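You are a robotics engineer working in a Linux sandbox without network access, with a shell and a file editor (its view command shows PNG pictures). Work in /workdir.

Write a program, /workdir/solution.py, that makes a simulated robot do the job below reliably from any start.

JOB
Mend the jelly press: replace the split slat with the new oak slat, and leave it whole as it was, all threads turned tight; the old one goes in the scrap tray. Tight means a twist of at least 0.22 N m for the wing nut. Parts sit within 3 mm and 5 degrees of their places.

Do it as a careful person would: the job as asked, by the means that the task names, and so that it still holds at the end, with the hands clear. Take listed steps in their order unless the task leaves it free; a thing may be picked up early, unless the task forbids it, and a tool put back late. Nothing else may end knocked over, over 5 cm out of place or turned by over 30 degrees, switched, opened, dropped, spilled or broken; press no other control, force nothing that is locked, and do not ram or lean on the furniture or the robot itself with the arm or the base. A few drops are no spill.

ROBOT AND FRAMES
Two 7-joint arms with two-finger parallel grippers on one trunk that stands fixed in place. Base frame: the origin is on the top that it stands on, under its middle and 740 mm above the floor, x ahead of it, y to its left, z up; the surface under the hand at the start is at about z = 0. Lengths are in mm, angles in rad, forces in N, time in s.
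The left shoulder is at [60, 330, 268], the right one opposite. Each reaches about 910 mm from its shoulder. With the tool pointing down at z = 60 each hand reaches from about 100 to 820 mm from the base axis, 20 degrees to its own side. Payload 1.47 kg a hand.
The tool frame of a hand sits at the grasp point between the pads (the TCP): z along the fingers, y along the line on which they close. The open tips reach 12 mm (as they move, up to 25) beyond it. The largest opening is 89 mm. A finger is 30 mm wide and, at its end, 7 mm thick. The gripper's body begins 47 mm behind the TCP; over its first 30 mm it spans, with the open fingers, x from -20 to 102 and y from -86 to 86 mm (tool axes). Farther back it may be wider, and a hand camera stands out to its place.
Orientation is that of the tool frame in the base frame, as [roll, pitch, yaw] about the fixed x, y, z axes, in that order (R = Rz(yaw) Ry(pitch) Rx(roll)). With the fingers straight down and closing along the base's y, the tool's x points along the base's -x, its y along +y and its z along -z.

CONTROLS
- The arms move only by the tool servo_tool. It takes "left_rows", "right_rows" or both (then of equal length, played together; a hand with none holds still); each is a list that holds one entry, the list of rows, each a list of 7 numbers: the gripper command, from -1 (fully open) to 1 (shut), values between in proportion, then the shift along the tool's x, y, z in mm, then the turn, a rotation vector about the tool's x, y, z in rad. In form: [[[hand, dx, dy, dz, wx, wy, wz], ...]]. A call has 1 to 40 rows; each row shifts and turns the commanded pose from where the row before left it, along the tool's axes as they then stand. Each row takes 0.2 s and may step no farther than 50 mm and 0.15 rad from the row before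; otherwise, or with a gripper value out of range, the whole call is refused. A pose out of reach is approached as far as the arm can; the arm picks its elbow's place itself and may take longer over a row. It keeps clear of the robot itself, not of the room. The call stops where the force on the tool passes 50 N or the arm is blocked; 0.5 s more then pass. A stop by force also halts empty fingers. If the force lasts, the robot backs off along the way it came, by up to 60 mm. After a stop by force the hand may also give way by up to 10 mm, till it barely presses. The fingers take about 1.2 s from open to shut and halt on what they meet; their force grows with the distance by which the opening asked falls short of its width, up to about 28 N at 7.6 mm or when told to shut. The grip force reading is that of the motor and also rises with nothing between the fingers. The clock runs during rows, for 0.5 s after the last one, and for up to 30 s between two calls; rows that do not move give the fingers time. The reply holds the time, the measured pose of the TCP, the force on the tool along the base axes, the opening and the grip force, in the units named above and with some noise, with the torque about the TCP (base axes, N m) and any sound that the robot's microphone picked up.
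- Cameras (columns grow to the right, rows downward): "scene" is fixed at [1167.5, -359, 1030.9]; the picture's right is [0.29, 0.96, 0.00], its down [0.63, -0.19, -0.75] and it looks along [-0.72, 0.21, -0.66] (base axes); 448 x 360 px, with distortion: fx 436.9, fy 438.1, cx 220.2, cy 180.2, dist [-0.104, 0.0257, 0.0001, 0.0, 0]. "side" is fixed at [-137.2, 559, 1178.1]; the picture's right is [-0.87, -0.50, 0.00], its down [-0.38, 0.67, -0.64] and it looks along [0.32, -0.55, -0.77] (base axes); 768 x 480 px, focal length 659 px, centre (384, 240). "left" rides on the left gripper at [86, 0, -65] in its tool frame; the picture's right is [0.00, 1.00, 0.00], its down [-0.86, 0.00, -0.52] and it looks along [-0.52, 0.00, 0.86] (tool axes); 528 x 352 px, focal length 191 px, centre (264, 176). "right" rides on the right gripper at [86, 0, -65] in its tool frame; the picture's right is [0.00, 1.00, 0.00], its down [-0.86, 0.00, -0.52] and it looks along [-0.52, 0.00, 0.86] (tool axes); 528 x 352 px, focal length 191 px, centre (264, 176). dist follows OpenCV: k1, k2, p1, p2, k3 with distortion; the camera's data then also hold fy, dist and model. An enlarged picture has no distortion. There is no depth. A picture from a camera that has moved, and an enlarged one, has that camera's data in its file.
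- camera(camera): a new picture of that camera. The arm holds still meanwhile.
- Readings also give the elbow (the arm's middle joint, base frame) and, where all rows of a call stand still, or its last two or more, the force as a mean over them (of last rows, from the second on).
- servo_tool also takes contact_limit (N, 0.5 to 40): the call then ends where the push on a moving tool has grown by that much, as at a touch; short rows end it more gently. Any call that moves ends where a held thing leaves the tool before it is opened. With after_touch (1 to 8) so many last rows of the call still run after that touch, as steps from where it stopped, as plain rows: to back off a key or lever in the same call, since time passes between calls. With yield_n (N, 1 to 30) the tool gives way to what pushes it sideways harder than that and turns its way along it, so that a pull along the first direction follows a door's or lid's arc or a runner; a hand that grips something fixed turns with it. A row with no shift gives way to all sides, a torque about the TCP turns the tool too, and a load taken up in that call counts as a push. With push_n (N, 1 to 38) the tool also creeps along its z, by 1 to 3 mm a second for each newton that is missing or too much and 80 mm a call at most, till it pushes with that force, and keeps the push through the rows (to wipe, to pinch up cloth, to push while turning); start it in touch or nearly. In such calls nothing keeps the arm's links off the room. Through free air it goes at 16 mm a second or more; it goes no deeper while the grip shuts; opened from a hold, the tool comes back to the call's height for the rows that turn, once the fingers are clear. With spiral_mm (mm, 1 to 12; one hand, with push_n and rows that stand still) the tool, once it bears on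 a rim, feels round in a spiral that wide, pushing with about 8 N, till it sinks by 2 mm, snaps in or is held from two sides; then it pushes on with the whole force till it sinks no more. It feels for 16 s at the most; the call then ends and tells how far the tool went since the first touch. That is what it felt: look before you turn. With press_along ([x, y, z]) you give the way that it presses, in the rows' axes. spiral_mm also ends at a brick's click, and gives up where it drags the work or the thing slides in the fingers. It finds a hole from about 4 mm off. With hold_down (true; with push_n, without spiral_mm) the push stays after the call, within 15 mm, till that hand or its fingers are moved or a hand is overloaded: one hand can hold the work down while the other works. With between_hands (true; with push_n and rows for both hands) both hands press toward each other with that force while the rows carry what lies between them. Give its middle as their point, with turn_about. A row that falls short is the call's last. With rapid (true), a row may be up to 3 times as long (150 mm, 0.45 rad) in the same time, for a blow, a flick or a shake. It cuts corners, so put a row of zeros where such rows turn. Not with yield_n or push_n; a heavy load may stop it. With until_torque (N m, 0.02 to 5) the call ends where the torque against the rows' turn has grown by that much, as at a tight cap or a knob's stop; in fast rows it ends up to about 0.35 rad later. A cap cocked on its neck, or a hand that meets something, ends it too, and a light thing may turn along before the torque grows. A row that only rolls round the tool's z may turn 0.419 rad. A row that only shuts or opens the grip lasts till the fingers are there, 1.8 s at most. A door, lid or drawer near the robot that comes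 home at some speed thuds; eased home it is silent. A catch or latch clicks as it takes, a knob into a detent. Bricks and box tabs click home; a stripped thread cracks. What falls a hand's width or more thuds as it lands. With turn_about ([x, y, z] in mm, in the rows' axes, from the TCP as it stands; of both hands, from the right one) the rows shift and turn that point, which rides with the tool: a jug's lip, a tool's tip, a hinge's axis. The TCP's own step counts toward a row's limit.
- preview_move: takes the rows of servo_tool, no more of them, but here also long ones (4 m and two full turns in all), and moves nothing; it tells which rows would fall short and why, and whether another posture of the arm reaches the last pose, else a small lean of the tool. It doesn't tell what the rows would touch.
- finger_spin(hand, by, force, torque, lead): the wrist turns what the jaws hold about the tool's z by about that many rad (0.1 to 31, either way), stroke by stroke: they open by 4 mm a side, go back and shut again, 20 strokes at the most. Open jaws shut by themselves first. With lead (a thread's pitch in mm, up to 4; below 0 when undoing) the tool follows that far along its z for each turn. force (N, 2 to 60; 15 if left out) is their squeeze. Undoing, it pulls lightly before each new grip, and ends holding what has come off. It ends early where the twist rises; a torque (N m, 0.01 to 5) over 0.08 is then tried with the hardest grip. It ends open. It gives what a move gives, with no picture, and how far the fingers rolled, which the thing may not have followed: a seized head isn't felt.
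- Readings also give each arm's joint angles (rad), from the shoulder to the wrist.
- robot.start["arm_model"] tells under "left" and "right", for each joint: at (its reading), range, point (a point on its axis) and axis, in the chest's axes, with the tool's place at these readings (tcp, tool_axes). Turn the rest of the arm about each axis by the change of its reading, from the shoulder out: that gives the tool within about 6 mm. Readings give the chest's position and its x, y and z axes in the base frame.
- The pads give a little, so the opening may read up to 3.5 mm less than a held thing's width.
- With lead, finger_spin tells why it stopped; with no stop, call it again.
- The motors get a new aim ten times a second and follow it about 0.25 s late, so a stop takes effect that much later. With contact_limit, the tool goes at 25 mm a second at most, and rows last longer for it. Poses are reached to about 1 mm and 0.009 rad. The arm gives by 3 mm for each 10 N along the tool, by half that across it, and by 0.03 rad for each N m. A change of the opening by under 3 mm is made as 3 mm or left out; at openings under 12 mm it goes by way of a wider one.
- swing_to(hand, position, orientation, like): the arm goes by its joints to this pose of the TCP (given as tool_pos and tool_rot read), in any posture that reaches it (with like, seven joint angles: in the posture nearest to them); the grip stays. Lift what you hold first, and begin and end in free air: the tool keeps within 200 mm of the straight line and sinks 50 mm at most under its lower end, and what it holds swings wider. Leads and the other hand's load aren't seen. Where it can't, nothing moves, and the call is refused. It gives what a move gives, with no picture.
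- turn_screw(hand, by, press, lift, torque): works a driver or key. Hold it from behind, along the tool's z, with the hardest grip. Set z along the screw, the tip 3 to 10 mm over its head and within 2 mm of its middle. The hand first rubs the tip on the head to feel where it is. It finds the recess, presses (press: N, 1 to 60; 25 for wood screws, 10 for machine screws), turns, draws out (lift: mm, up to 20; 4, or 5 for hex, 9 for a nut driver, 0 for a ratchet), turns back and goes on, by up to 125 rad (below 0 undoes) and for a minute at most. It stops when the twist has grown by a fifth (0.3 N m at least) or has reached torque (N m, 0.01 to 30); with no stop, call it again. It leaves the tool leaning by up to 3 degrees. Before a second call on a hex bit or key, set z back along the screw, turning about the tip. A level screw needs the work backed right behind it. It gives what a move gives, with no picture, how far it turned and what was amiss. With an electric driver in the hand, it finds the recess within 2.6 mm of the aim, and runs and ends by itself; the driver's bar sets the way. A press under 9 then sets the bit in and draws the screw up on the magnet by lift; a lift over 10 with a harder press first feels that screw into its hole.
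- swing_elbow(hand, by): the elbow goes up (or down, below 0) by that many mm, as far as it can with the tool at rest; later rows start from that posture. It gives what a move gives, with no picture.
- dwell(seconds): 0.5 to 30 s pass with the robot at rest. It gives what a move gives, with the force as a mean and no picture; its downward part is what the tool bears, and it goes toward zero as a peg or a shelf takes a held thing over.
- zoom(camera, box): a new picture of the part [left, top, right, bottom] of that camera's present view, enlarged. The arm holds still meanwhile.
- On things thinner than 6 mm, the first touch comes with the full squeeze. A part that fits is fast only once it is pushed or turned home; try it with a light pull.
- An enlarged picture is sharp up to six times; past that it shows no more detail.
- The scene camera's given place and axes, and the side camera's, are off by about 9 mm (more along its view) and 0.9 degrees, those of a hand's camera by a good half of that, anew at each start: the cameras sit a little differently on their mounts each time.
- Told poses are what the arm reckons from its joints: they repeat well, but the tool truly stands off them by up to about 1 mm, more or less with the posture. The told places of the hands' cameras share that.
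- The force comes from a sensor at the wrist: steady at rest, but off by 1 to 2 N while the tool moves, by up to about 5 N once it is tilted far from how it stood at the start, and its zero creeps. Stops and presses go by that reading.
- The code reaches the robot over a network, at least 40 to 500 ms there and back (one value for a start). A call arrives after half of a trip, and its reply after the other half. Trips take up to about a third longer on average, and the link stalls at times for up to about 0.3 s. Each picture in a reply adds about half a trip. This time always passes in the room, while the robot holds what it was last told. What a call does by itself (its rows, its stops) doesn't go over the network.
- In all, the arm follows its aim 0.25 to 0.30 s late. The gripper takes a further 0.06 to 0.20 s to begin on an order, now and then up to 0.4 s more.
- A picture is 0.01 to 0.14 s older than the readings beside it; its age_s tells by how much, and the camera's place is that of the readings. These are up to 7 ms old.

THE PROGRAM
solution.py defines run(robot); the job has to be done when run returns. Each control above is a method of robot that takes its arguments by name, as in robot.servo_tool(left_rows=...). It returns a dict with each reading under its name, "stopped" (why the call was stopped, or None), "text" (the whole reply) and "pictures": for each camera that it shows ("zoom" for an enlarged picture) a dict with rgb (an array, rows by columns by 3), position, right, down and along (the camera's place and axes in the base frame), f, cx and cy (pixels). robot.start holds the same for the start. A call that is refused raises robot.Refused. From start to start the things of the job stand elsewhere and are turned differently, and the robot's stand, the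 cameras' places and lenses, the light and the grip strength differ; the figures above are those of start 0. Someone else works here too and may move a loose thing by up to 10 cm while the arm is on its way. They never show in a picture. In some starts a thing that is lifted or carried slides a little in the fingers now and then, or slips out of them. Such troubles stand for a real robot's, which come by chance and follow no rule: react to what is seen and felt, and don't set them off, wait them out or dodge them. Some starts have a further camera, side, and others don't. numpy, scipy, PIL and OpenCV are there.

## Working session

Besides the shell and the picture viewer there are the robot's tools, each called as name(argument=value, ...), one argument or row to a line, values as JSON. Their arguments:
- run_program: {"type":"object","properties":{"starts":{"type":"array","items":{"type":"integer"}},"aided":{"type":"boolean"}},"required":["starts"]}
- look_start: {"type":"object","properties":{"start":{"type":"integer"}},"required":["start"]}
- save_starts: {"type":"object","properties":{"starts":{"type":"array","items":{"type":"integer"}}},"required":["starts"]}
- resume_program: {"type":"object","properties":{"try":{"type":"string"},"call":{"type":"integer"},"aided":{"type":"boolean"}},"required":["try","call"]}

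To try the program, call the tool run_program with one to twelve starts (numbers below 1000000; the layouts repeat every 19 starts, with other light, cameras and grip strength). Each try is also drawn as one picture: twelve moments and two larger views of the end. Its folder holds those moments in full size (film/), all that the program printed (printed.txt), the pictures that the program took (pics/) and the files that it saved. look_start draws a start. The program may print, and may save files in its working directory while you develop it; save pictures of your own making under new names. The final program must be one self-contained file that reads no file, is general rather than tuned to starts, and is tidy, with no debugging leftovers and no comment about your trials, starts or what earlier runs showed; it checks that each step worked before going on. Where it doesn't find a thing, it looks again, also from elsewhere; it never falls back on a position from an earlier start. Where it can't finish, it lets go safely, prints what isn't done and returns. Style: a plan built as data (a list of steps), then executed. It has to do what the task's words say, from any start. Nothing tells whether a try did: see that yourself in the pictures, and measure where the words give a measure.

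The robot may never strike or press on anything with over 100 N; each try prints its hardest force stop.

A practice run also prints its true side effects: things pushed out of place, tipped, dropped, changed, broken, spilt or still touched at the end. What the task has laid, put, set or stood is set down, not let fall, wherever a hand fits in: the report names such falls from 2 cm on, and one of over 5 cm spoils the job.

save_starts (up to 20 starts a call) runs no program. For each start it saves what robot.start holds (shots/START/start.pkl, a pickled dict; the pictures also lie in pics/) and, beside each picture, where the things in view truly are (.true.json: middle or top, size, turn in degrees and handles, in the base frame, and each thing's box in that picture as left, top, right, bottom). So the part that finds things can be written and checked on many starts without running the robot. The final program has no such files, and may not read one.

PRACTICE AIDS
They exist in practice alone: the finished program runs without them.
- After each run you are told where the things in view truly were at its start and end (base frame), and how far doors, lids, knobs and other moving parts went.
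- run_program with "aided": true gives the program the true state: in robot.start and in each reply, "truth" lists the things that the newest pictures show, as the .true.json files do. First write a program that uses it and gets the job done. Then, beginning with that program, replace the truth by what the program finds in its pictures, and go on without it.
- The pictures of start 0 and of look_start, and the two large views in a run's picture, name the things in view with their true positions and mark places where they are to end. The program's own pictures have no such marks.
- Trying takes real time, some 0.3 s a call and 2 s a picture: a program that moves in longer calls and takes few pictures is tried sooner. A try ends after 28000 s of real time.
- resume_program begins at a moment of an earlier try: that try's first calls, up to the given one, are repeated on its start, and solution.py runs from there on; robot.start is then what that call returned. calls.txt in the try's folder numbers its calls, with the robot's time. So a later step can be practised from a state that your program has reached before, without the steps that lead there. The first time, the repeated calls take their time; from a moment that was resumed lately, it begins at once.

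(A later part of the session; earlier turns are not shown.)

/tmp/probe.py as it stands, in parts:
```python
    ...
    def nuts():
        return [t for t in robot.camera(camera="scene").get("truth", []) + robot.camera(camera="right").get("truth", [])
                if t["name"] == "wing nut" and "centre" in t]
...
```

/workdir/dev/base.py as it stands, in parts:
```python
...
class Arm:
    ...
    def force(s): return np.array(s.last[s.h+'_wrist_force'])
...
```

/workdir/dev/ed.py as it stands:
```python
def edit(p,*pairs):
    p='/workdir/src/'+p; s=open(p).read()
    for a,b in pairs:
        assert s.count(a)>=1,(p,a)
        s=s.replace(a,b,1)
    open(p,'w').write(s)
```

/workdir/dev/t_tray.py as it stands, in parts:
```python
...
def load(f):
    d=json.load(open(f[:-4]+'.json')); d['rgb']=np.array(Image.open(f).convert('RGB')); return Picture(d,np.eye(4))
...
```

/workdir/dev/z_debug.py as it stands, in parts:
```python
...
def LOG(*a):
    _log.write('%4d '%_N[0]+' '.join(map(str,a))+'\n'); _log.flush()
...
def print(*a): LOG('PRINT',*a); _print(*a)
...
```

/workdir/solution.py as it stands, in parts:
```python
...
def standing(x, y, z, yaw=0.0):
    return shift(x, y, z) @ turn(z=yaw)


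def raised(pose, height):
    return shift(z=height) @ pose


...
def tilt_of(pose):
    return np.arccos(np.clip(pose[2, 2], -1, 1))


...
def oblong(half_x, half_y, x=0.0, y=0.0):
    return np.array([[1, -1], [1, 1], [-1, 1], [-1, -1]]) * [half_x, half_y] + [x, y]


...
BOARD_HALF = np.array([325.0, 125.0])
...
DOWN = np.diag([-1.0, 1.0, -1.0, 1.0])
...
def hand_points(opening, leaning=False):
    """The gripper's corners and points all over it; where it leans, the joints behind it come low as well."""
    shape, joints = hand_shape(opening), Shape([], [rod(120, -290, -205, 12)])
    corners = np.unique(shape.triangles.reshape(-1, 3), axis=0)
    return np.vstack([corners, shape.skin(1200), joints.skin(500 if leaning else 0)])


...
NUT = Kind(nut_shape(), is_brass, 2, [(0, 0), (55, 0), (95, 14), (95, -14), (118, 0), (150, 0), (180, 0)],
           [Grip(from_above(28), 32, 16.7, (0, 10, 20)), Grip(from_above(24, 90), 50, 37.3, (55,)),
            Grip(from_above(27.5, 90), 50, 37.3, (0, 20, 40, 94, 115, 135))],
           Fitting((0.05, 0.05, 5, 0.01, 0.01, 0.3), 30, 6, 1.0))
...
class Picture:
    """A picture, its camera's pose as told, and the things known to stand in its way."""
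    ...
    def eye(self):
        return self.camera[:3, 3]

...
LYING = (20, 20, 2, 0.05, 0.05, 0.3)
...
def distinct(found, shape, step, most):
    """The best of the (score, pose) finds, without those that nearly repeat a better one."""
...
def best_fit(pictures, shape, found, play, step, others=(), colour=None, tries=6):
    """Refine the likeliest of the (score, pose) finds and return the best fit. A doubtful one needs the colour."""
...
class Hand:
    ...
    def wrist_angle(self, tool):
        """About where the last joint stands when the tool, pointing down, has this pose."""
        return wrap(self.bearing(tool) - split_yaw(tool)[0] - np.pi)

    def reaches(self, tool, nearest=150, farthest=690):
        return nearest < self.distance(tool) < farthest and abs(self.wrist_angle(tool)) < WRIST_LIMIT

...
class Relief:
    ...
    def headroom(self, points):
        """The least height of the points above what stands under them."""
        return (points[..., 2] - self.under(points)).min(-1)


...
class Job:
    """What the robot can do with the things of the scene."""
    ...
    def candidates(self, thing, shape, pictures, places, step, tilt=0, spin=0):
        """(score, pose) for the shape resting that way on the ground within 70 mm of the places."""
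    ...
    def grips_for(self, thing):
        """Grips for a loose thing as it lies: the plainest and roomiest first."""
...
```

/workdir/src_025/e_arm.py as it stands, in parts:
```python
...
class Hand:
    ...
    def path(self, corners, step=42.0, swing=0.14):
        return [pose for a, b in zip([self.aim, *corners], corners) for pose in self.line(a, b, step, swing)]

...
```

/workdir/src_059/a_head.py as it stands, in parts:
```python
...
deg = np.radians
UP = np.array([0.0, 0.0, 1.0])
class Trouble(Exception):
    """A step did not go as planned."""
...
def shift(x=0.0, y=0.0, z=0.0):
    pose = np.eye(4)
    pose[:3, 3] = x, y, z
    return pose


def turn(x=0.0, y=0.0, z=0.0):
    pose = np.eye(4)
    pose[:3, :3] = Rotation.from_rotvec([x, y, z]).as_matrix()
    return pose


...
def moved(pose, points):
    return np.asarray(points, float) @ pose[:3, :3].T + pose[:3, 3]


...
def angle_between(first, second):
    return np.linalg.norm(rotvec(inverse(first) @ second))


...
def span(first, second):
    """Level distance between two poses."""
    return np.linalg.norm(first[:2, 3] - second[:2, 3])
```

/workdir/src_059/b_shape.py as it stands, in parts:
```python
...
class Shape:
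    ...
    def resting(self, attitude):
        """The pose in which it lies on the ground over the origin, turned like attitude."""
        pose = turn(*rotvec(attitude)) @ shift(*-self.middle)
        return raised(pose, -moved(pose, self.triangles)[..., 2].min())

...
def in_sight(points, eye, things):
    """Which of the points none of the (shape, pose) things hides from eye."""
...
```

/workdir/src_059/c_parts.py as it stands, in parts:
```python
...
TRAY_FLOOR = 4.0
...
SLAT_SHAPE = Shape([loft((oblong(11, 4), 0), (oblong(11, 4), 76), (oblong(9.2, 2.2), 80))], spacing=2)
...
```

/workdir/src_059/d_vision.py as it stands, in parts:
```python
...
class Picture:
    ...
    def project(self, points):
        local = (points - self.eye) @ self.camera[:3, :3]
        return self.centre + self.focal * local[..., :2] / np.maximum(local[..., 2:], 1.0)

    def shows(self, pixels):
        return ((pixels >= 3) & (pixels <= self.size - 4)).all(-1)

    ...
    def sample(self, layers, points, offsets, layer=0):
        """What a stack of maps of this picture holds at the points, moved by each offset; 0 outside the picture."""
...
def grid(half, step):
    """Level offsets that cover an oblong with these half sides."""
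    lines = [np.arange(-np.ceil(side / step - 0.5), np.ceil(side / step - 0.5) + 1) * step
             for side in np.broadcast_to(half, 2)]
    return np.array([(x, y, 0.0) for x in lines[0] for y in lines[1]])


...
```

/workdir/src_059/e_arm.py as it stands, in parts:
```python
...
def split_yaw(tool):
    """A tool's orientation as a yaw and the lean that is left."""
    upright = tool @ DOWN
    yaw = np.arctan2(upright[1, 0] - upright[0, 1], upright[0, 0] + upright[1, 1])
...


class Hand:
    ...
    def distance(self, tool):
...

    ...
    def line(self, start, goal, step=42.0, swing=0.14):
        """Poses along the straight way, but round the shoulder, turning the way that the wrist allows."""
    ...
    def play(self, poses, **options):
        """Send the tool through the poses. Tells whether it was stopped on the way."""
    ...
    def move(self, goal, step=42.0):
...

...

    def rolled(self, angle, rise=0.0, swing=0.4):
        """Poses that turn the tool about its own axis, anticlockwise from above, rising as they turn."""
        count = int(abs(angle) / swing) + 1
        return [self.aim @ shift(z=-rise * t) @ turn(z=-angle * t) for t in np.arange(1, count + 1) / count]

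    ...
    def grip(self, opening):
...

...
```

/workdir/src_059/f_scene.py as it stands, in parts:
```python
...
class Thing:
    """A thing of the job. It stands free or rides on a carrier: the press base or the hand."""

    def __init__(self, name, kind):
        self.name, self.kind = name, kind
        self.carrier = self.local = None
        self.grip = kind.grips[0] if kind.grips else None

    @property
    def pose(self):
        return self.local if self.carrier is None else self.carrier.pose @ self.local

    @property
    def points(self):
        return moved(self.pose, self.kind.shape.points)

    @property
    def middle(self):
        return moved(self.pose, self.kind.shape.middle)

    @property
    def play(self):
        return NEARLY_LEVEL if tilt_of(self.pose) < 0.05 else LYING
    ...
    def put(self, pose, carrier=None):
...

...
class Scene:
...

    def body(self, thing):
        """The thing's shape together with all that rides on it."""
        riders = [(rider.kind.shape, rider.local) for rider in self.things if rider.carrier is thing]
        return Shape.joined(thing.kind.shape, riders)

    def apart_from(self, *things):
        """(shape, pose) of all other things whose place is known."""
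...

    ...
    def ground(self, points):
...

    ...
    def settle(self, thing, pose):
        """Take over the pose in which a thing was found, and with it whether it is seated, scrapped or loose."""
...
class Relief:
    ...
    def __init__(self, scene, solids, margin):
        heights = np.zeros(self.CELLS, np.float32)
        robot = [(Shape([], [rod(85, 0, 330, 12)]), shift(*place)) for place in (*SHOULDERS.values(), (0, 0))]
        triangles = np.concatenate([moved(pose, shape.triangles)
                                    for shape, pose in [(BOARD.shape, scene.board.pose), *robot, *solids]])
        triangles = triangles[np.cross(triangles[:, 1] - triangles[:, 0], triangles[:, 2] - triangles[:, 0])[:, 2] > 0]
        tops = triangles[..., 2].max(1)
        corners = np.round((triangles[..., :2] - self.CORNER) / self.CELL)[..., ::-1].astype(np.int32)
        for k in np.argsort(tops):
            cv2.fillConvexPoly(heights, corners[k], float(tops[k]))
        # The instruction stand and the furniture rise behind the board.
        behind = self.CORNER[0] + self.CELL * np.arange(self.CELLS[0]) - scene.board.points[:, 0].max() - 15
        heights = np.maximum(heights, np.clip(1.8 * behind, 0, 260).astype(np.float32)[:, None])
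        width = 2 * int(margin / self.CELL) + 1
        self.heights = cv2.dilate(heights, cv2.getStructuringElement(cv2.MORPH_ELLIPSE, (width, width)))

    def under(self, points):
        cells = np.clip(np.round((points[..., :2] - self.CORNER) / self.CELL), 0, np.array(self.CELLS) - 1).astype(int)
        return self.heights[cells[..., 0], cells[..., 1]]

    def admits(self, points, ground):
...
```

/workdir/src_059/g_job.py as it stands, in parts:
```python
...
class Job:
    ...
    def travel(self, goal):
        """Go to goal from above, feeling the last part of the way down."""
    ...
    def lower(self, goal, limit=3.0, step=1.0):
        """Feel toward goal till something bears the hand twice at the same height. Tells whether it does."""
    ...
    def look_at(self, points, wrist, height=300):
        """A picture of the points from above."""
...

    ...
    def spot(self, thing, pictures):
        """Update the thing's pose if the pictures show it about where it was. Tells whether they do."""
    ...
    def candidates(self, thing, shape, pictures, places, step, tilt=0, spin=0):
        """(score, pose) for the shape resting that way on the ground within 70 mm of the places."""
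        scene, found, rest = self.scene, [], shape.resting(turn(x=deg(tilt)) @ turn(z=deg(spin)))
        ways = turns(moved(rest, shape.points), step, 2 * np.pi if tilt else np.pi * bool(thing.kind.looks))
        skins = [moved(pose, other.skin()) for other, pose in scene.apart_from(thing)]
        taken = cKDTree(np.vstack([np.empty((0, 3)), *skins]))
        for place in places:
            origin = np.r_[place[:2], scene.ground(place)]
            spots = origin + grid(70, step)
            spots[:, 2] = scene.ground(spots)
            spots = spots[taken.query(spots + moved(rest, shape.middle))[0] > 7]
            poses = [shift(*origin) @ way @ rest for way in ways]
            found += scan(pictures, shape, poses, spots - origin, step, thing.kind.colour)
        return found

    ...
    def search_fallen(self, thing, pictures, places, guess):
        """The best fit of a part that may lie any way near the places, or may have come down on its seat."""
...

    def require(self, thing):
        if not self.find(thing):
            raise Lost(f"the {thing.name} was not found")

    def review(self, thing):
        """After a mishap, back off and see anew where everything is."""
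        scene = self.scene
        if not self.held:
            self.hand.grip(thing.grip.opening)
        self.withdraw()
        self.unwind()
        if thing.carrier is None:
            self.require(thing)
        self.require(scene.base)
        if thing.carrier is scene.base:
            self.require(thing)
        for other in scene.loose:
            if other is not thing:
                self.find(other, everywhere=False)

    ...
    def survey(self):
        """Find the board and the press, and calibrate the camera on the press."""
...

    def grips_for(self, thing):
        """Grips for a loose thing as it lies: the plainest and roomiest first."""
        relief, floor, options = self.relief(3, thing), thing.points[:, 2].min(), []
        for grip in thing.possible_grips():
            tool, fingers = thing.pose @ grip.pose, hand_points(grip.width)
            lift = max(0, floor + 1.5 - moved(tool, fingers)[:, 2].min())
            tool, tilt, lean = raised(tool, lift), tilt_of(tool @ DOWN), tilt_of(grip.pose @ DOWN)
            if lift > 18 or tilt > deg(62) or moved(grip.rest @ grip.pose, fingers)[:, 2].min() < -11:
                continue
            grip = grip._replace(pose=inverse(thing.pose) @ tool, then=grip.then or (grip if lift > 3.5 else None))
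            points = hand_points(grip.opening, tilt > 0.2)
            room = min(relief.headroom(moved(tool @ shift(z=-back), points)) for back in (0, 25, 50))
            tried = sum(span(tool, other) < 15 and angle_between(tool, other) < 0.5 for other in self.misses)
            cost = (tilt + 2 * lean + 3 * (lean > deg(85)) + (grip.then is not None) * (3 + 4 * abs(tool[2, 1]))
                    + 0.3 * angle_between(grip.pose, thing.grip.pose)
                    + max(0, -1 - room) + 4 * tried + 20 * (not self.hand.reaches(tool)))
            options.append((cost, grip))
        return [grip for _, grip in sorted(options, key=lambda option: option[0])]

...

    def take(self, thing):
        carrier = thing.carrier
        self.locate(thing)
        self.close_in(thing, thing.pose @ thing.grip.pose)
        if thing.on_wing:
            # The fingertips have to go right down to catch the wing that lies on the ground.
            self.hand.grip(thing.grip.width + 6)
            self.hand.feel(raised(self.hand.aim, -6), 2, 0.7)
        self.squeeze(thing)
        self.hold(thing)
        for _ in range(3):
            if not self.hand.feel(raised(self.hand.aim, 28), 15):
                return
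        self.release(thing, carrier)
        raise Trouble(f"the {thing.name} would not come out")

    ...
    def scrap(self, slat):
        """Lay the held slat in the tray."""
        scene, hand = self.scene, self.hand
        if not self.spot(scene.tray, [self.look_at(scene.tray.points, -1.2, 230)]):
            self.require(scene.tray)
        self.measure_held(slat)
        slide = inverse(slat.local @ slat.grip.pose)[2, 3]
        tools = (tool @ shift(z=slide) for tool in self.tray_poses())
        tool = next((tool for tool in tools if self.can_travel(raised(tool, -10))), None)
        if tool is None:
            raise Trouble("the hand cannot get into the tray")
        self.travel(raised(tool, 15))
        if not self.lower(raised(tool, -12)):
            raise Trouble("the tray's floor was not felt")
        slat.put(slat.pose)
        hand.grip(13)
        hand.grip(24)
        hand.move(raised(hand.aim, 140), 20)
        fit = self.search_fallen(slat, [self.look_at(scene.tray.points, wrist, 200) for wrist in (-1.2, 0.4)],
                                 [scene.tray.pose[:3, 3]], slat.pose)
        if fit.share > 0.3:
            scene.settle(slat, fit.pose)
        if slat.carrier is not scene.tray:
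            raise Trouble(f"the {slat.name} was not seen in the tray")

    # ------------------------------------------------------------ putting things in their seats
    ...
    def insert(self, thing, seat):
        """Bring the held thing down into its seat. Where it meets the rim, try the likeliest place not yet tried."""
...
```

View /tmp/cov.png

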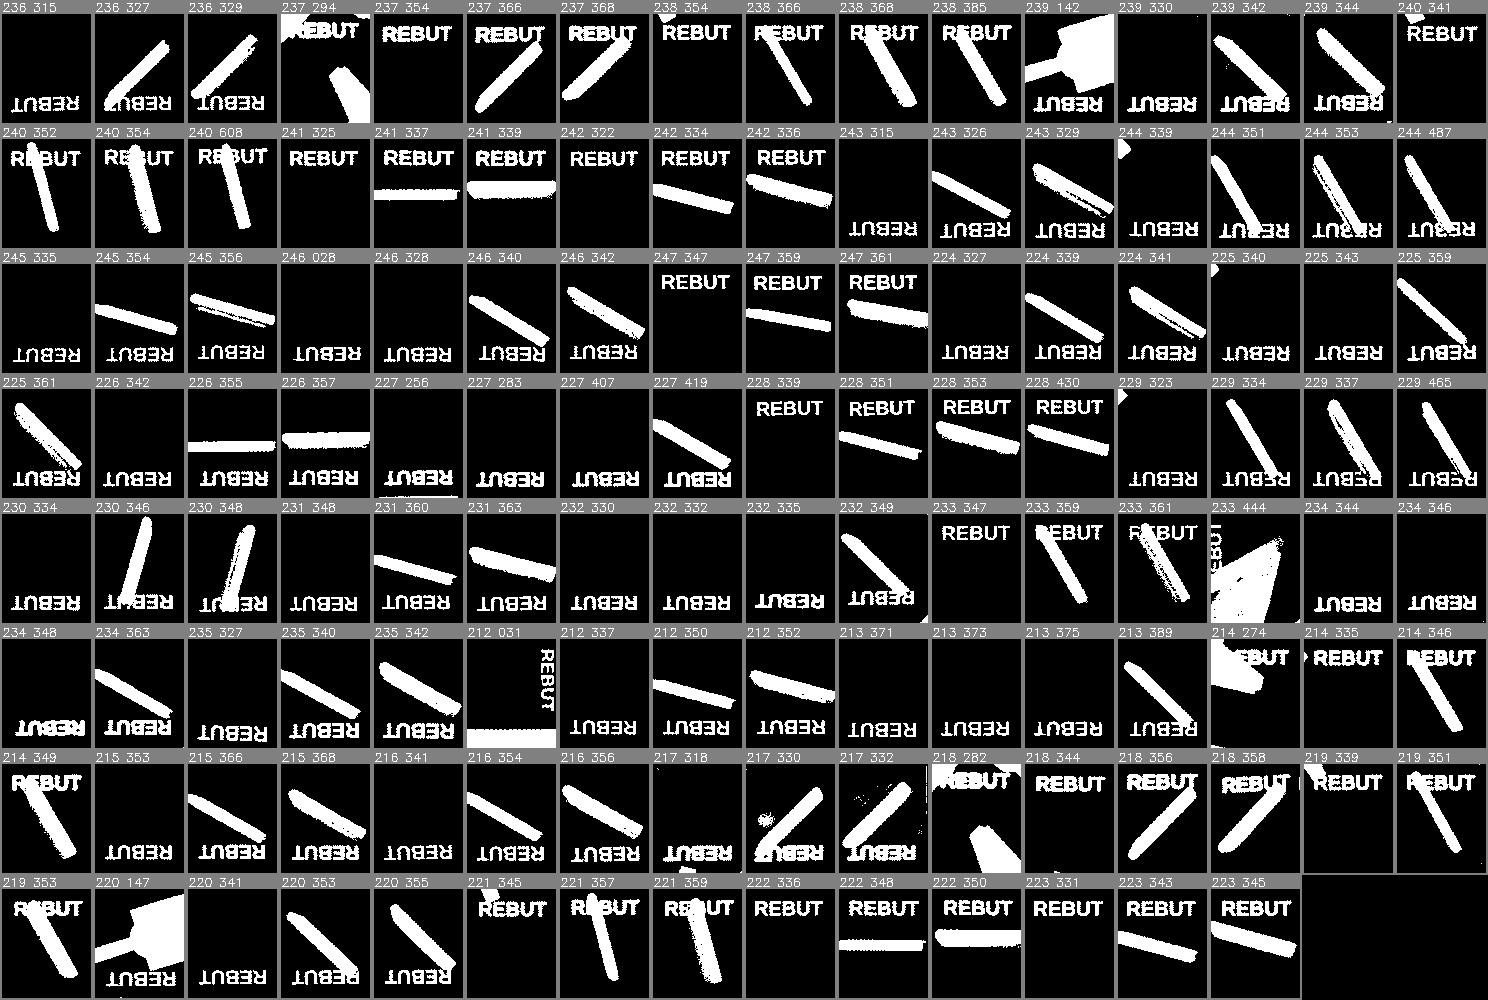

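```bash
cd /workdir && python - <<'EOF'
import sys; sys.path.insert(0,'dev')
from ed import edit
edit('g_job.py',
('''        fit = self.search_fallen(slat, [self.look_at(scene.tray.points, wrist, 200) for wrist in (-1.2, 0.4)],
                                 [scene.tray.pose[:3, 3]], slat.pose)
        if fit.share > 0.3:
            scene.settle(slat, fit.pose)
        if slat.carrier is not scene.tray:
            raise Trouble(f"the {slat.name} was not seen in the tray")
''','''        if not self.seen_in_tray(slat):
            raise Trouble(f"the {slat.name} was not seen in the tray")
'''),
('''    def require(self, thing):
''','''    def seen_in_tray(self, slat):
        """Look whether the slat hides part of the tray's blue floor. The lettering there is too thin to count."""
        tray = self.scene.tray
        pictures = [self.look_at(tray.points, wrist, 200) for wrist in (-1.2, 0.4)]
        if not self.spot(tray, pictures):
            return False
        floor = moved(tray.pose, grid((54, 44), 1) + TRAY_FLOOR * UP)
        for picture in pictures:
            seen = picture.shows(picture.project(floor))
            seen &= in_sight(floor, picture.eye, [*picture.blockers, *self.scene.apart_from(slat, tray)])
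            hidden = seen & (picture.sample(picture.mask(is_blue), floor, np.zeros((1, 3)))[0] == 0)
            if cv2.erode(np.uint8(hidden).reshape(109, 89), np.ones((5, 5))).sum() < 200:
                return False
        slat.put(tray.pose @ shift(z=TRAY_FLOOR) @ SLAT_SHAPE.resting(turn(y=np.pi / 2)), tray)
        return True

    def require(self, thing):
'''),
('''        if thing.carrier is None:
            self.require(thing)
''','''        if thing.carrier is None and not (thing is scene.split_slat and self.seen_in_tray(thing)):
            self.require(thing)
'''),
('''            spots = spots[taken.query(spots + moved(rest, shape.middle))[0] > 7]
''','''            spots = spots[(taken.query(spots + moved(rest, shape.middle))[0] > 7) & (spots[:, 0] < scene.back + 35)]
'''))
edit('f_scene.py',
('''    def body(self, thing):
''','''    @property
    def back(self):
        """The x of the board's far edge. The instruction stand and the furniture rise behind it."""
        return self.board.points[:, 0].max()

    def body(self, thing):
'''),
('''        # The instruction stand and the furniture rise behind the board.
        behind = self.CORNER[0] + self.CELL * np.arange(self.CELLS[0]) - scene.board.points[:, 0].max() - 15
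''','''        behind = self.CORNER[0] + self.CELL * np.arange(self.CELLS[0]) - scene.back - 15
'''))
EOF
./build.sh; cat dev/h_grip.py; echo -----; cat dev/h_drop.py; echo ----; cat dev/steps.sh; cat dev/kin.py | head -60; python - <<'EOF'
import pickle
print(pickle.load(open('/workdir/dev/lay_16.pkl','rb')))
EOF
```

```text
def _plan(job):
    sc=job.scene; nut=sc.nuts[1]; h=job.hand
    def exp():
        h.aim=h.pose; h.opening=h.width; nut.put(standing(*_AT,12))
        for tilt,roll,press,dx in _SETS:
            try:
                h.grip(50); job.withdraw(); job.require(nut)
                for rep in range(2):
                    P=nut.pose; ax=unit(P[:3,2]*[1,1,0]); side=np.cross(UP,ax); g=sc.ground(nut.middle)
                    inc=np.arcsin(P[2,0])*np.sign(P[:3,0]@side)
                    face=moved(P,[0,0,14]); z=-UP*np.cos(deg(tilt))-ax*np.sin(deg(tilt))
                    R=np.eye(4); x=np.cross(side,z); y=side
                    if x[2]<0: x,y=-x,-y
                    R[:3,:3]=np.c_[x,y,z]; R=turn(*(ax*inc*roll))@R
                    corner=moved(R,[-15.5*min(1,tilt/15),0,24.5])
                    tool=shift(*(np.r_[face[:2],g+2+abs(np.sin(inc*roll))*25]-corner+ax*dx))@R
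                    job.travel(tool@shift(z=-45))
                    if not job.spot(nut,[job.eyes.picture(nut.points)]): raise Trouble('no spot')
                h.settle(tool@shift(z=-25)); h.feel(tool,4,3.); h.grip(43)
                if press: h.feel(raised(h.aim,-6),press,.7)
                h.grip(0); w=h.width; F=h.reading('wrist_force')
                job.eyes.picture(nut.points,15); low=h.aim; h.move(raised(h.aim,10)); w2=h.width; h.move(raised(low,1),2)
                LOG('RESULT',tilt,roll,press,dx,'nut tilt %.0f inc %.0f'%(np.degrees(tilt_of(P)),np.degrees(inc)),'w',w,w2,'F',F)
                h.grip(50); h.move(h.aim@shift(z=-40))
            except (Trouble,Lost) as e: LOG('RESULT',tilt,roll,press,dx,e)
    return [('x',exp)]*5
-----
_plan0=_plan
def _plan(job):
    sc=job.scene; steps=_plan0(job); rng=np.random.default_rng(int(np.asarray(job.robot.start['pictures']['right']['rgb'],float).sum()))
    what=_WHAT[int(rng.integers(len(_WHAT)))]; th={'nut':sc.nuts[1],'slat':sc.new_slat,'yoke':sc.yoke,'collar':sc.collar,'hoop':sc.hoop}[what]
    LOG('HARNESS',what)
    pre={'nut':steps[:3]+steps[4:5],'slat':steps[:3],'yoke':steps[:6],'collar':steps[:7],'hoop':steps[:8]}[what]
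    def trial():
        todo=[1]
        def deliver(t):
            if todo and not t.askew:
                todo.pop(); h=job.hand
                P=[p for p in itertools.islice(job.parking_places(t),120) if 200<p[0,3]<420 and -330<p[1,3]<120] or [t.pose]
                p=P[int(rng.integers(len(P)))]; a=rng.uniform(0,6.28)
                tool=raised(p,rng.uniform(*_H))@inverse(t.local); tool=shift(*tool[:3,3])@turn(_TILT*np.cos(a),_TILT*np.sin(a),0)@shift(*-tool[:3,3])@tool
                job.travel(tool); h.reply=job.robot.servo_tool(right_rows=[[[-.6]+[0]*6]]); LOG('INJECT drop',t.name,_pp(t.pose)); h.play([h.aim])
            job.park(t)
        job.bring(th,deliver); LOG('RECOVERED')
    return pre+[('trial %d'%k,trial) for k in range(_TRIALS)]
----
#!/bin/bash
# steps.sh RUN FROM [TO]
to=${3:-$(( $2 + 1 ))}
sed -n "/STEP $2 /,/STEP $to /p" /workdir/runs/$1/log.txt | sed -e 's/stopped in row \([0-9]*\) (right hand): /STOP\1 /; s/the force on the tool changed.*/touch/; s/{.contact_limit.: \([0-9.]*\)}/cl\1/; s/  */ /g; s/, /,/g' | cut -c1-${W:-150}
import pickle,numpy as np
from scipy.spatial.transform import Rotation as R
from scipy.optimize import least_squares
np.set_printoptions(precision=2,suppress=True,linewidth=200)
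st=pickle.load(open('/workdir/shots/0/start.pkl','rb')); M=st['arm_model']['right']
AT=np.array(M['at']); RG=np.array(M['range']); PT=np.array(M['point'])+[0,0,268]; AX=np.array(M['axis']); AX/=np.linalg.norm(AX,axis=1)[:,None]
T0=np.eye(4); T0[:3,3]=np.array(M['tcp'])+[0,0,268]; T0[:3,:3]=np.array(M['tool_axes']).T
def fk(q,all=False):
    T=np.eye(4); P=[]
    for p,a,d in zip(PT,AX,q-AT):
        P.append(T[:3,:3]@p+T[:3,3]); S=np.eye(4); S[:3,:3]=R.from_rotvec(a*d).as_matrix(); S[:3,3]=p-S[:3,:3]@p; T=T@S
    return (T@T0,np.array(P)) if all else T@T0
def ik(T,q0):
    def f(q):
        E=fk(q); return np.r_[E[:3,3]-T[:3,3],200*R.from_matrix(E[:3,:3]@T[:3,:3].T).as_rotvec(),0.05*(q-q0)]
    r=least_squares(f,q0,bounds=(RG[:,0]+.03,RG[:,1]-.03)); return r.x,np.linalg.norm(r.fun[:6])
if __name__=='__main__':
  for z in (40,70,100,150,220):
    for d in (150,170,200,240,280):
        T=np.diag([-1.,1,-1,1]); T[:3,:3]=R.from_euler('z',np.pi).as_matrix()@T[:3,:3]; T[:3,3]=60+d,-330,z
        q,e=ik(T,np.array([0,0,0,.5,0,.5,0.])); print(z,d,q,round(e,1),fk(q,1)[1][3])
(array([[ 1.72818247e-02,  9.99850658e-01,  9.37748895e-09,
         3.85392813e+02],
       [-9.99850658e-01,  1.72818247e-02,  4.90706325e-08,
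        -1.73297000e+02],
       [ 4.89012441e-08, -1.02241186e-08,  1.00000000e+00,
         6.65856751e-07],
       [ 0.00000000e+00,  0.00000000e+00,  0.00000000e+00,
         1.00000000e+00]]), array([[ 9.04706708e-01, -4.26034943e-01, -1.08699005e-09,
         4.30212880e+02],
       [ 4.26034943e-01,  9.04706708e-01,  1.93518581e-09,
        -3.33790981e+02],
       [ 1.58950412e-10, -2.21387133e-09,  1.00000000e+00,
         1.20000004e+01],
       [ 0.00000000e+00,  0.00000000e+00,  0.00000000e+00,
         1.00000000e+00]]), array([[-1.90808995e-01,  9.81627183e-01,  0.00000000e+00,
         3.91000000e+02],
       [-9.81627183e-01, -1.90808995e-01,  0.00000000e+00,
        -1.27000000e+02],
       [ 0.00000000e+00,  0.00000000e+00,  1.00000000e+00,
         1.20000000e+01],
       [ 0.00000000e+00,  0.00000000e+00,  0.00000000e+00,
         1.00000000e+00]]), array([[ 2.22044605e-16,  1.00000000e+00,  0.00000000e+00,
         3.28000000e+02],
       [-1.00000000e+00,  2.22044605e-16,  0.00000000e+00,
        -3.51000000e+02],
       [ 0.00000000e+00,  0.00000000e+00,  1.00000000e+00,
         1.20000000e+01],
       [ 0.00000000e+00,  0.00000000e+00,  0.00000000e+00,
         1.00000000e+00]]))
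```

```bash
cd /workdir && cat > dev/t_corner.py <<'EOF'
import sys,glob,json,pickle; sys.path.insert(0,'.')
from solution import *
from PIL import Image
np.set_printoptions(precision=1,suppress=True,linewidth=200)
def load(f):
    d=json.load(open(f[:-4]+'.json')); d['rgb']=np.array(Image.open(f).convert('RGB')); return Picture(d,np.eye(4))
class R: start=pickle.load(open('shots/0/start.pkl','rb'))
job=Job(R()); sc=job.scene
board,tray,base,holder=pickle.load(open('dev/lay_16.pkl','rb'))
sc.board.put(board); sc.tray.put(tray); sc.base.put(base); sc.holder.put(holder)
nut=sc.nuts[1]; sc.nuts[0].put(standing(373,65,12)); nut.put(standing(254,-496,0))
for n in (518,533):
    p=load(f'runs/059_start244/pics/{n}_zoom.png')
    found=[f for rest in NUT.rests for f in distinct(job.candidates(nut,NUT.shape,[p],[np.array([254,-496,0.])],2.5,*rest),NUT.shape,2.5,4)]
    f=best_fit([p],NUT.shape,found,LYING,2.5,(),None,20); print(n,f.share,f.weakest,moved(f.pose,NUT.shape.middle),np.degrees(tilt_of(f.pose)),f.pose[:3,:3].T.round(2).tolist())
nut.put(shift(*(np.array([254,-496,8])-moved(f.pose,NUT.shape.middle)))@f.pose); nut.put(raised(nut.pose,-nut.points[:,2].min()))
print('board corners',moved(board,np.c_[oblong(*BOARD_HALF),[12]*4]))
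pickle.dump(nut.pose,open('/tmp/nut244.pkl','wb'))
relief=job.relief(3,nut)
for g in job.grips_for(nut)[:20]:
    tool=nut.pose@g.pose; room=min(relief.headroom(moved(tool@shift(z=-b),hand_points(g.opening,tilt_of(tool@DOWN)>.2))) for b in (0,25,50))
    print('lean %.0f tilt %.0f open %d room %.1f'%(np.degrees(tilt_of(g.pose@DOWN)),np.degrees(tilt_of(tool@DOWN)),g.opening,room),tool[:3,3],'wrist %.2f'%job.hand.wrist_angle(tool),job.hand.reaches(tool),'y',tool[:3,1].round(2).tolist())
EOF
python dev/t_corner.py; sed -n 455,500p runs/059_start244/calls.txt | tr '\n' ';'
```

```text
518 0.8769230769230769 0.8423580662831344 [ 254.3 -487.5   12.9] 119.5382451653039 [[0.07, -1.0, 0.03], [-0.49, -0.01, 0.87], [-0.87, -0.08, -0.49]]
533 0.9019607843137255 0.8829303037485792 [ 245.1 -495.5   13.4] 118.60827385591334 [[0.08, -1.0, -0.02], [-0.48, -0.05, 0.88], [-0.88, -0.06, -0.48]]
board corners [[ 266.  -500.4   12. ]
 [ 516.  -496.1   12. ]
 [ 504.8  153.8   12. ]
 [ 254.8  149.5   12. ]]
lean 115 tilt 4 open 50 room -7.1 [ 252.6 -496.1   27.1] wrist 2.36 True y [-0.07, 1.0, 0.0]
lean 115 tilt 4 open 50 room -7.2 [ 252.6 -496.1   27.1] wrist -0.78 True y [0.07, -1.0, -0.0]
lean 135 tilt 16 open 50 room -9.0 [ 258.1 -495.7   29.5] wrist -0.77 True y [0.07, -1.0, -0.0]
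lean 135 tilt 16 open 50 room -9.0 [ 258.1 -495.7   29.5] wrist 2.38 True y [-0.07, 1.0, 0.0]
lean 94 tilt 25 open 34 room -121.2 [ 246.9 -496.5   32.4] wrist 0.77 True y [-0.91, -0.06, -0.42]
lean 94 tilt 25 open 34 room -122.0 [ 246.9 -496.5   32.4] wrist -2.37 True y [0.91, 0.06, 0.42]
lean 94 tilt 25 open 50 room -124.4 [ 246.9 -496.5   30.4] wrist -0.80 True y [0.07, -1.0, -0.0]
lean 94 tilt 25 open 50 room -127.0 [ 246.9 -496.5   30.4] wrist 2.34 True y [-0.07, 1.0, 0.0]
455 782.7 s preview_move;456 784.1 s servo_tool;457 786.0 s servo_tool;458 788.0 s servo_tool;459 792.2 s servo_tool;460 792.4 s zoom;461 794.2 s servo_tool;462 794.4 s zoom;463 799.7 s servo_tool;464 800.0 s zoom;465 813.2 s servo_tool;466 813.4 s zoom;467 817.1 s servo_tool;468 817.3 s zoom;469 828.2 s servo_tool;470 828.5 s zoom;471 831.6 s servo_tool;472 831.8 s zoom;473 834.3 s servo_tool;474 834.5 s zoom;475 838.7 s servo_tool;476 838.9 s zoom;477 839.4 s preview_move;478 846.5 s servo_tool;479 847.5 s servo_tool;480 847.7 s zoom;481 848.8 s servo_tool;482 851.2 s servo_tool;483 852.1 s servo_tool;484 854.3 s servo_tool;485 859.1 s servo_tool;486 859.3 s zoom;487 863.5 s servo_tool;488 863.7 s zoom;489 866.8 s servo_tool;490 867.0 s zoom;491 869.0 s servo_tool;492 869.2 s zoom;493 874.5 s servo_tool;494 874.7 s zoom;495 882.3 s servo_tool;496 882.5 s zoom;497 886.7 s servo_tool;498 886.9 s zoom;499 887.3 s preview_move;500 893.3 s servo_tool;
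```

```bash
cd /workdir && python - <<'EOF'
import sys; sys.path.insert(0,'dev')
from ed import edit
edit('g_job.py',
('''    def grips_for(self, thing):
''','''    def hindrance(self, thing, grip, relief):
        """By how much the hand lacks room for this grip, and more for each time that it has failed."""
        tool = thing.pose @ grip.pose
        points = hand_points(grip.opening, tilt_of(tool @ DOWN) > 0.2)
        room = min(relief.headroom(moved(tool @ shift(z=-back), points)) for back in (0, 25, 50))
        tried = sum(span(tool, other) < 15 and angle_between(tool, other) < 0.5 for other in self.misses)
        return max(0, -1 - room) + 4 * tried + 20 * (not self.hand.reaches(tool))

    def grips_for(self, thing):
'''),
('''            points = hand_points(grip.opening, tilt > 0.2)
            room = min(relief.headroom(moved(tool @ shift(z=-back), points)) for back in (0, 25, 50))
            tried = sum(span(tool, other) < 15 and angle_between(tool, other) < 0.5 for other in self.misses)
            cost = (tilt + 2 * lean + 3 * (lean > deg(85)) + (grip.then is not None) * (3 + 4 * abs(tool[2, 1]))
                    + 0.3 * angle_between(grip.pose, thing.grip.pose)
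                    + max(0, -1 - room) + 4 * tried + 20 * (not self.hand.reaches(tool)))
''','''            cost = (tilt + 2 * lean + 3 * (lean > deg(85)) + (grip.then is not None) * (3 + 4 * abs(tool[2, 1]))
                    + 0.3 * angle_between(grip.pose, thing.grip.pose) + self.hindrance(thing, grip, relief))
'''),
('''    def take(self, thing):
        carrier = thing.carrier
''','''    def hemmed_in(self, thing):
        """Whether it is a small, low thing that lies where even the best grip is hindered."""
        if thing.carrier or thing in self.scene.big_parts or np.ptp(thing.points[:, 2]) > 26:
            return False
        return all(self.hindrance(thing, grip, self.relief(3, thing)) > 1 for grip in self.grips_for(thing)[:1])

    def slide_out(self, thing):
        """Set the shut fingertips lightly on the thing and slide it toward open ground."""
        hand, relief, points = self.hand, self.relief(0, thing), thing.points
        top = points[points[:, 2] > points[:, 2].max() - 2].mean(0)
        clearance = relief.clearance(points[:, 2].min())
        turned = [turn(z=angle) for angle in np.arange(24) * np.pi / 12]

        def openness(way):
            room = np.minimum(clearance[relief.cells(top + np.outer([0.3, 0.6, 1.0], way))], 45).sum()
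            return room - 50 * room.min() - abs(hand.distance(shift(*(top + way))) - 420) / 5

        way = max((moved(spin, [55.0, 0.0, 0.0]) for spin in turned), key=openness)

        def roominess(tool):
            room = min(relief.headroom(moved(shift(*way * share) @ tool, hand_points(0))) for share in (0, 0.5, 1))
            return min(room, 8) - abs(hand.wrist_angle(tool))

        tool = max((shift(*(top + 24 * UP)) @ spin @ DOWN for spin in turned), key=roominess)
        hand.grip(0)
        self.travel(raised(tool, 12))
        if self.lower(raised(tool, -12), 2):
            hand.slide(way, 3)
            thing.put(shift(*way) @ thing.pose)
        hand.move(raised(hand.aim, 40))
        hand.grip(thing.grip.opening)
        self.require(thing)

    def take(self, thing):
        if self.hemmed_in(thing):
            self.slide_out(thing)
        carrier = thing.carrier
'''))
edit('g_job.py',('''            room = np.minimum(clearance[relief.cells(top + np.outer([0.3, 0.6, 1.0], way))], 45).sum()
            return room - 50 * room.min() - abs(hand.distance(shift(*(top + way))) - 420) / 5
''','''            room = np.minimum(clearance[relief.cells(top + np.outer([0.3, 0.6, 1.0], way))], 45)
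            return room.sum() + 2 * room.min() - abs(hand.distance(shift(*(top + way))) - 420) / 5
'''))
edit('f_scene.py',
('''    def under(self, points):
        cells = np.clip(np.round((points[..., :2] - self.CORNER) / self.CELL), 0, np.array(self.CELLS) - 1).astype(int)
        return self.heights[cells[..., 0], cells[..., 1]]
''','''    def cells(self, points):
        cells = np.clip(np.round((points[..., :2] - self.CORNER) / self.CELL), 0, np.array(self.CELLS) - 1).astype(int)
        return cells[..., 0], cells[..., 1]

    def under(self, points):
        return self.heights[self.cells(points)]

    def clearance(self, level):
        """For each cell, how far the ground stays at that level all round."""
        return self.CELL * cv2.distanceTransform(np.uint8(np.abs(self.heights - level) < 5), cv2.DIST_L2, 3)
'''))
edit('e_arm.py',
('''    def rolled(self, angle''','''    def slide(self, way, force):
        """Move along the level way while pushing down with that force."""
        self.play([self.aim] * 5 + self.line(self.aim, shift(*way) @ self.aim, 4), push_n=force)
        self.aim = self.pose

    def rolled(self, angle'''))
EOF
cat > dev/h_244.py <<'EOF'
def _plan(job):
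    sc=job.scene; h=job.hand
    def setup():
        h.opening=h.width
        for n in sc.nuts: n.put(None)
        if _MOUNT is None:
            job.survey(); LOG('MOUNT',job.eyes.mount.tolist(),sc.base.pose.tolist(),sc.board.pose.tolist())
        else:
            job.eyes.mount=np.array(_MOUNT[0]); sc.base.put(np.array(_MOUNT[1])); sc.board.put(np.array(_MOUNT[2]))
        sc.tray.put(standing(431,-333,12,0.44)); sc.holder.put(standing(328,-351,12,-np.pi/2))
        sc.nuts[0].put(standing(373,65,12,deg(77))); sc.nuts[1].put(standing(254,-496,0))
        job.require(sc.nuts[1])
    return [('setup',setup),('nut',job.bring,sc.nuts[1],job.park)]
_run2=run
def run(robot):
    robot.start['pictures']=robot.camera(camera='right')['pictures']
    _run2(robot)
EOF
echo "_MOUNT=None" > /tmp/m.py; ./build.sh dev/z_debug.py dev/h_244.py /tmp/m.py; cat >> dev/t_corner.py <<'EOF'
print('hemmed',job.hemmed_in(nut))
job.hand.grip=lambda o:None
def trav(t): print('tool',t[:3,3],np.degrees(split_yaw(t)[0]),job.hand.wrist_angle(t))
job.travel=trav; job.lower=lambda *a:True; job.hand.slide=lambda w,f:print('way',w); job.hand.move=lambda *a:None; job.require=lambda t:None
job.slide_out(nut)
EOF
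python dev/t_corner.py | tail -4
```

```text
lean 94 tilt 25 open 50 room -127.0 [ 246.9 -496.5   30.4] wrist 2.34 True y [-0.07, 1.0, 0.0]
hemmed True
tool [ 259.1 -495.2   55.8] 119.99999999999999 0.3544768948518948
way [-47.6 -27.5   0. ]
```

```bash
cd /workdir && ls && cat build.sh && wc -l src/*.py && cat /tmp/m.py; cat dev/h_244.py
```

```text
build.sh
clean_025.py
clean_038.py
clean_043.py
clean_044.py
clean_047.py
clean_059.py
dev
fit_0000_0.jpg
lay.py
log.txt
pics
resume.sh
runs
shots
solution.py
src
src_021
src_024
src_025
src_029
src_037
src_038
src_043
src_044
src_047
src_059
start0
#!/bin/bash
cd /workdir; cat src/[a-y]_*.py "$@" > solution.py; python -c "import solution"
   97 src/a_head.py
  128 src/b_shape.py
  154 src/c_parts.py
  263 src/d_vision.py
  178 src/e_arm.py
  203 src/f_scene.py
  823 src/g_job.py
 1846 total
_MOUNT=None
def _plan(job):
    sc=job.scene; h=job.hand
    def setup():
        h.opening=h.width
        for n in sc.nuts: n.put(None)
        if _MOUNT is None:
            job.survey(); LOG('MOUNT',job.eyes.mount.tolist(),sc.base.pose.tolist(),sc.board.pose.tolist())
        else:
            job.eyes.mount=np.array(_MOUNT[0]); sc.base.put(np.array(_MOUNT[1])); sc.board.put(np.array(_MOUNT[2]))
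        sc.tray.put(standing(431,-333,12,0.44)); sc.holder.put(standing(328,-351,12,-np.pi/2))
        sc.nuts[0].put(standing(373,65,12,deg(77))); sc.nuts[1].put(standing(254,-496,0))
        job.require(sc.nuts[1])
    return [('setup',setup),('nut',job.bring,sc.nuts[1],job.park)]
_run2=run
def run(robot):
    robot.start['pictures']=robot.camera(camera='right')['pictures']
    _run2(robot)
```

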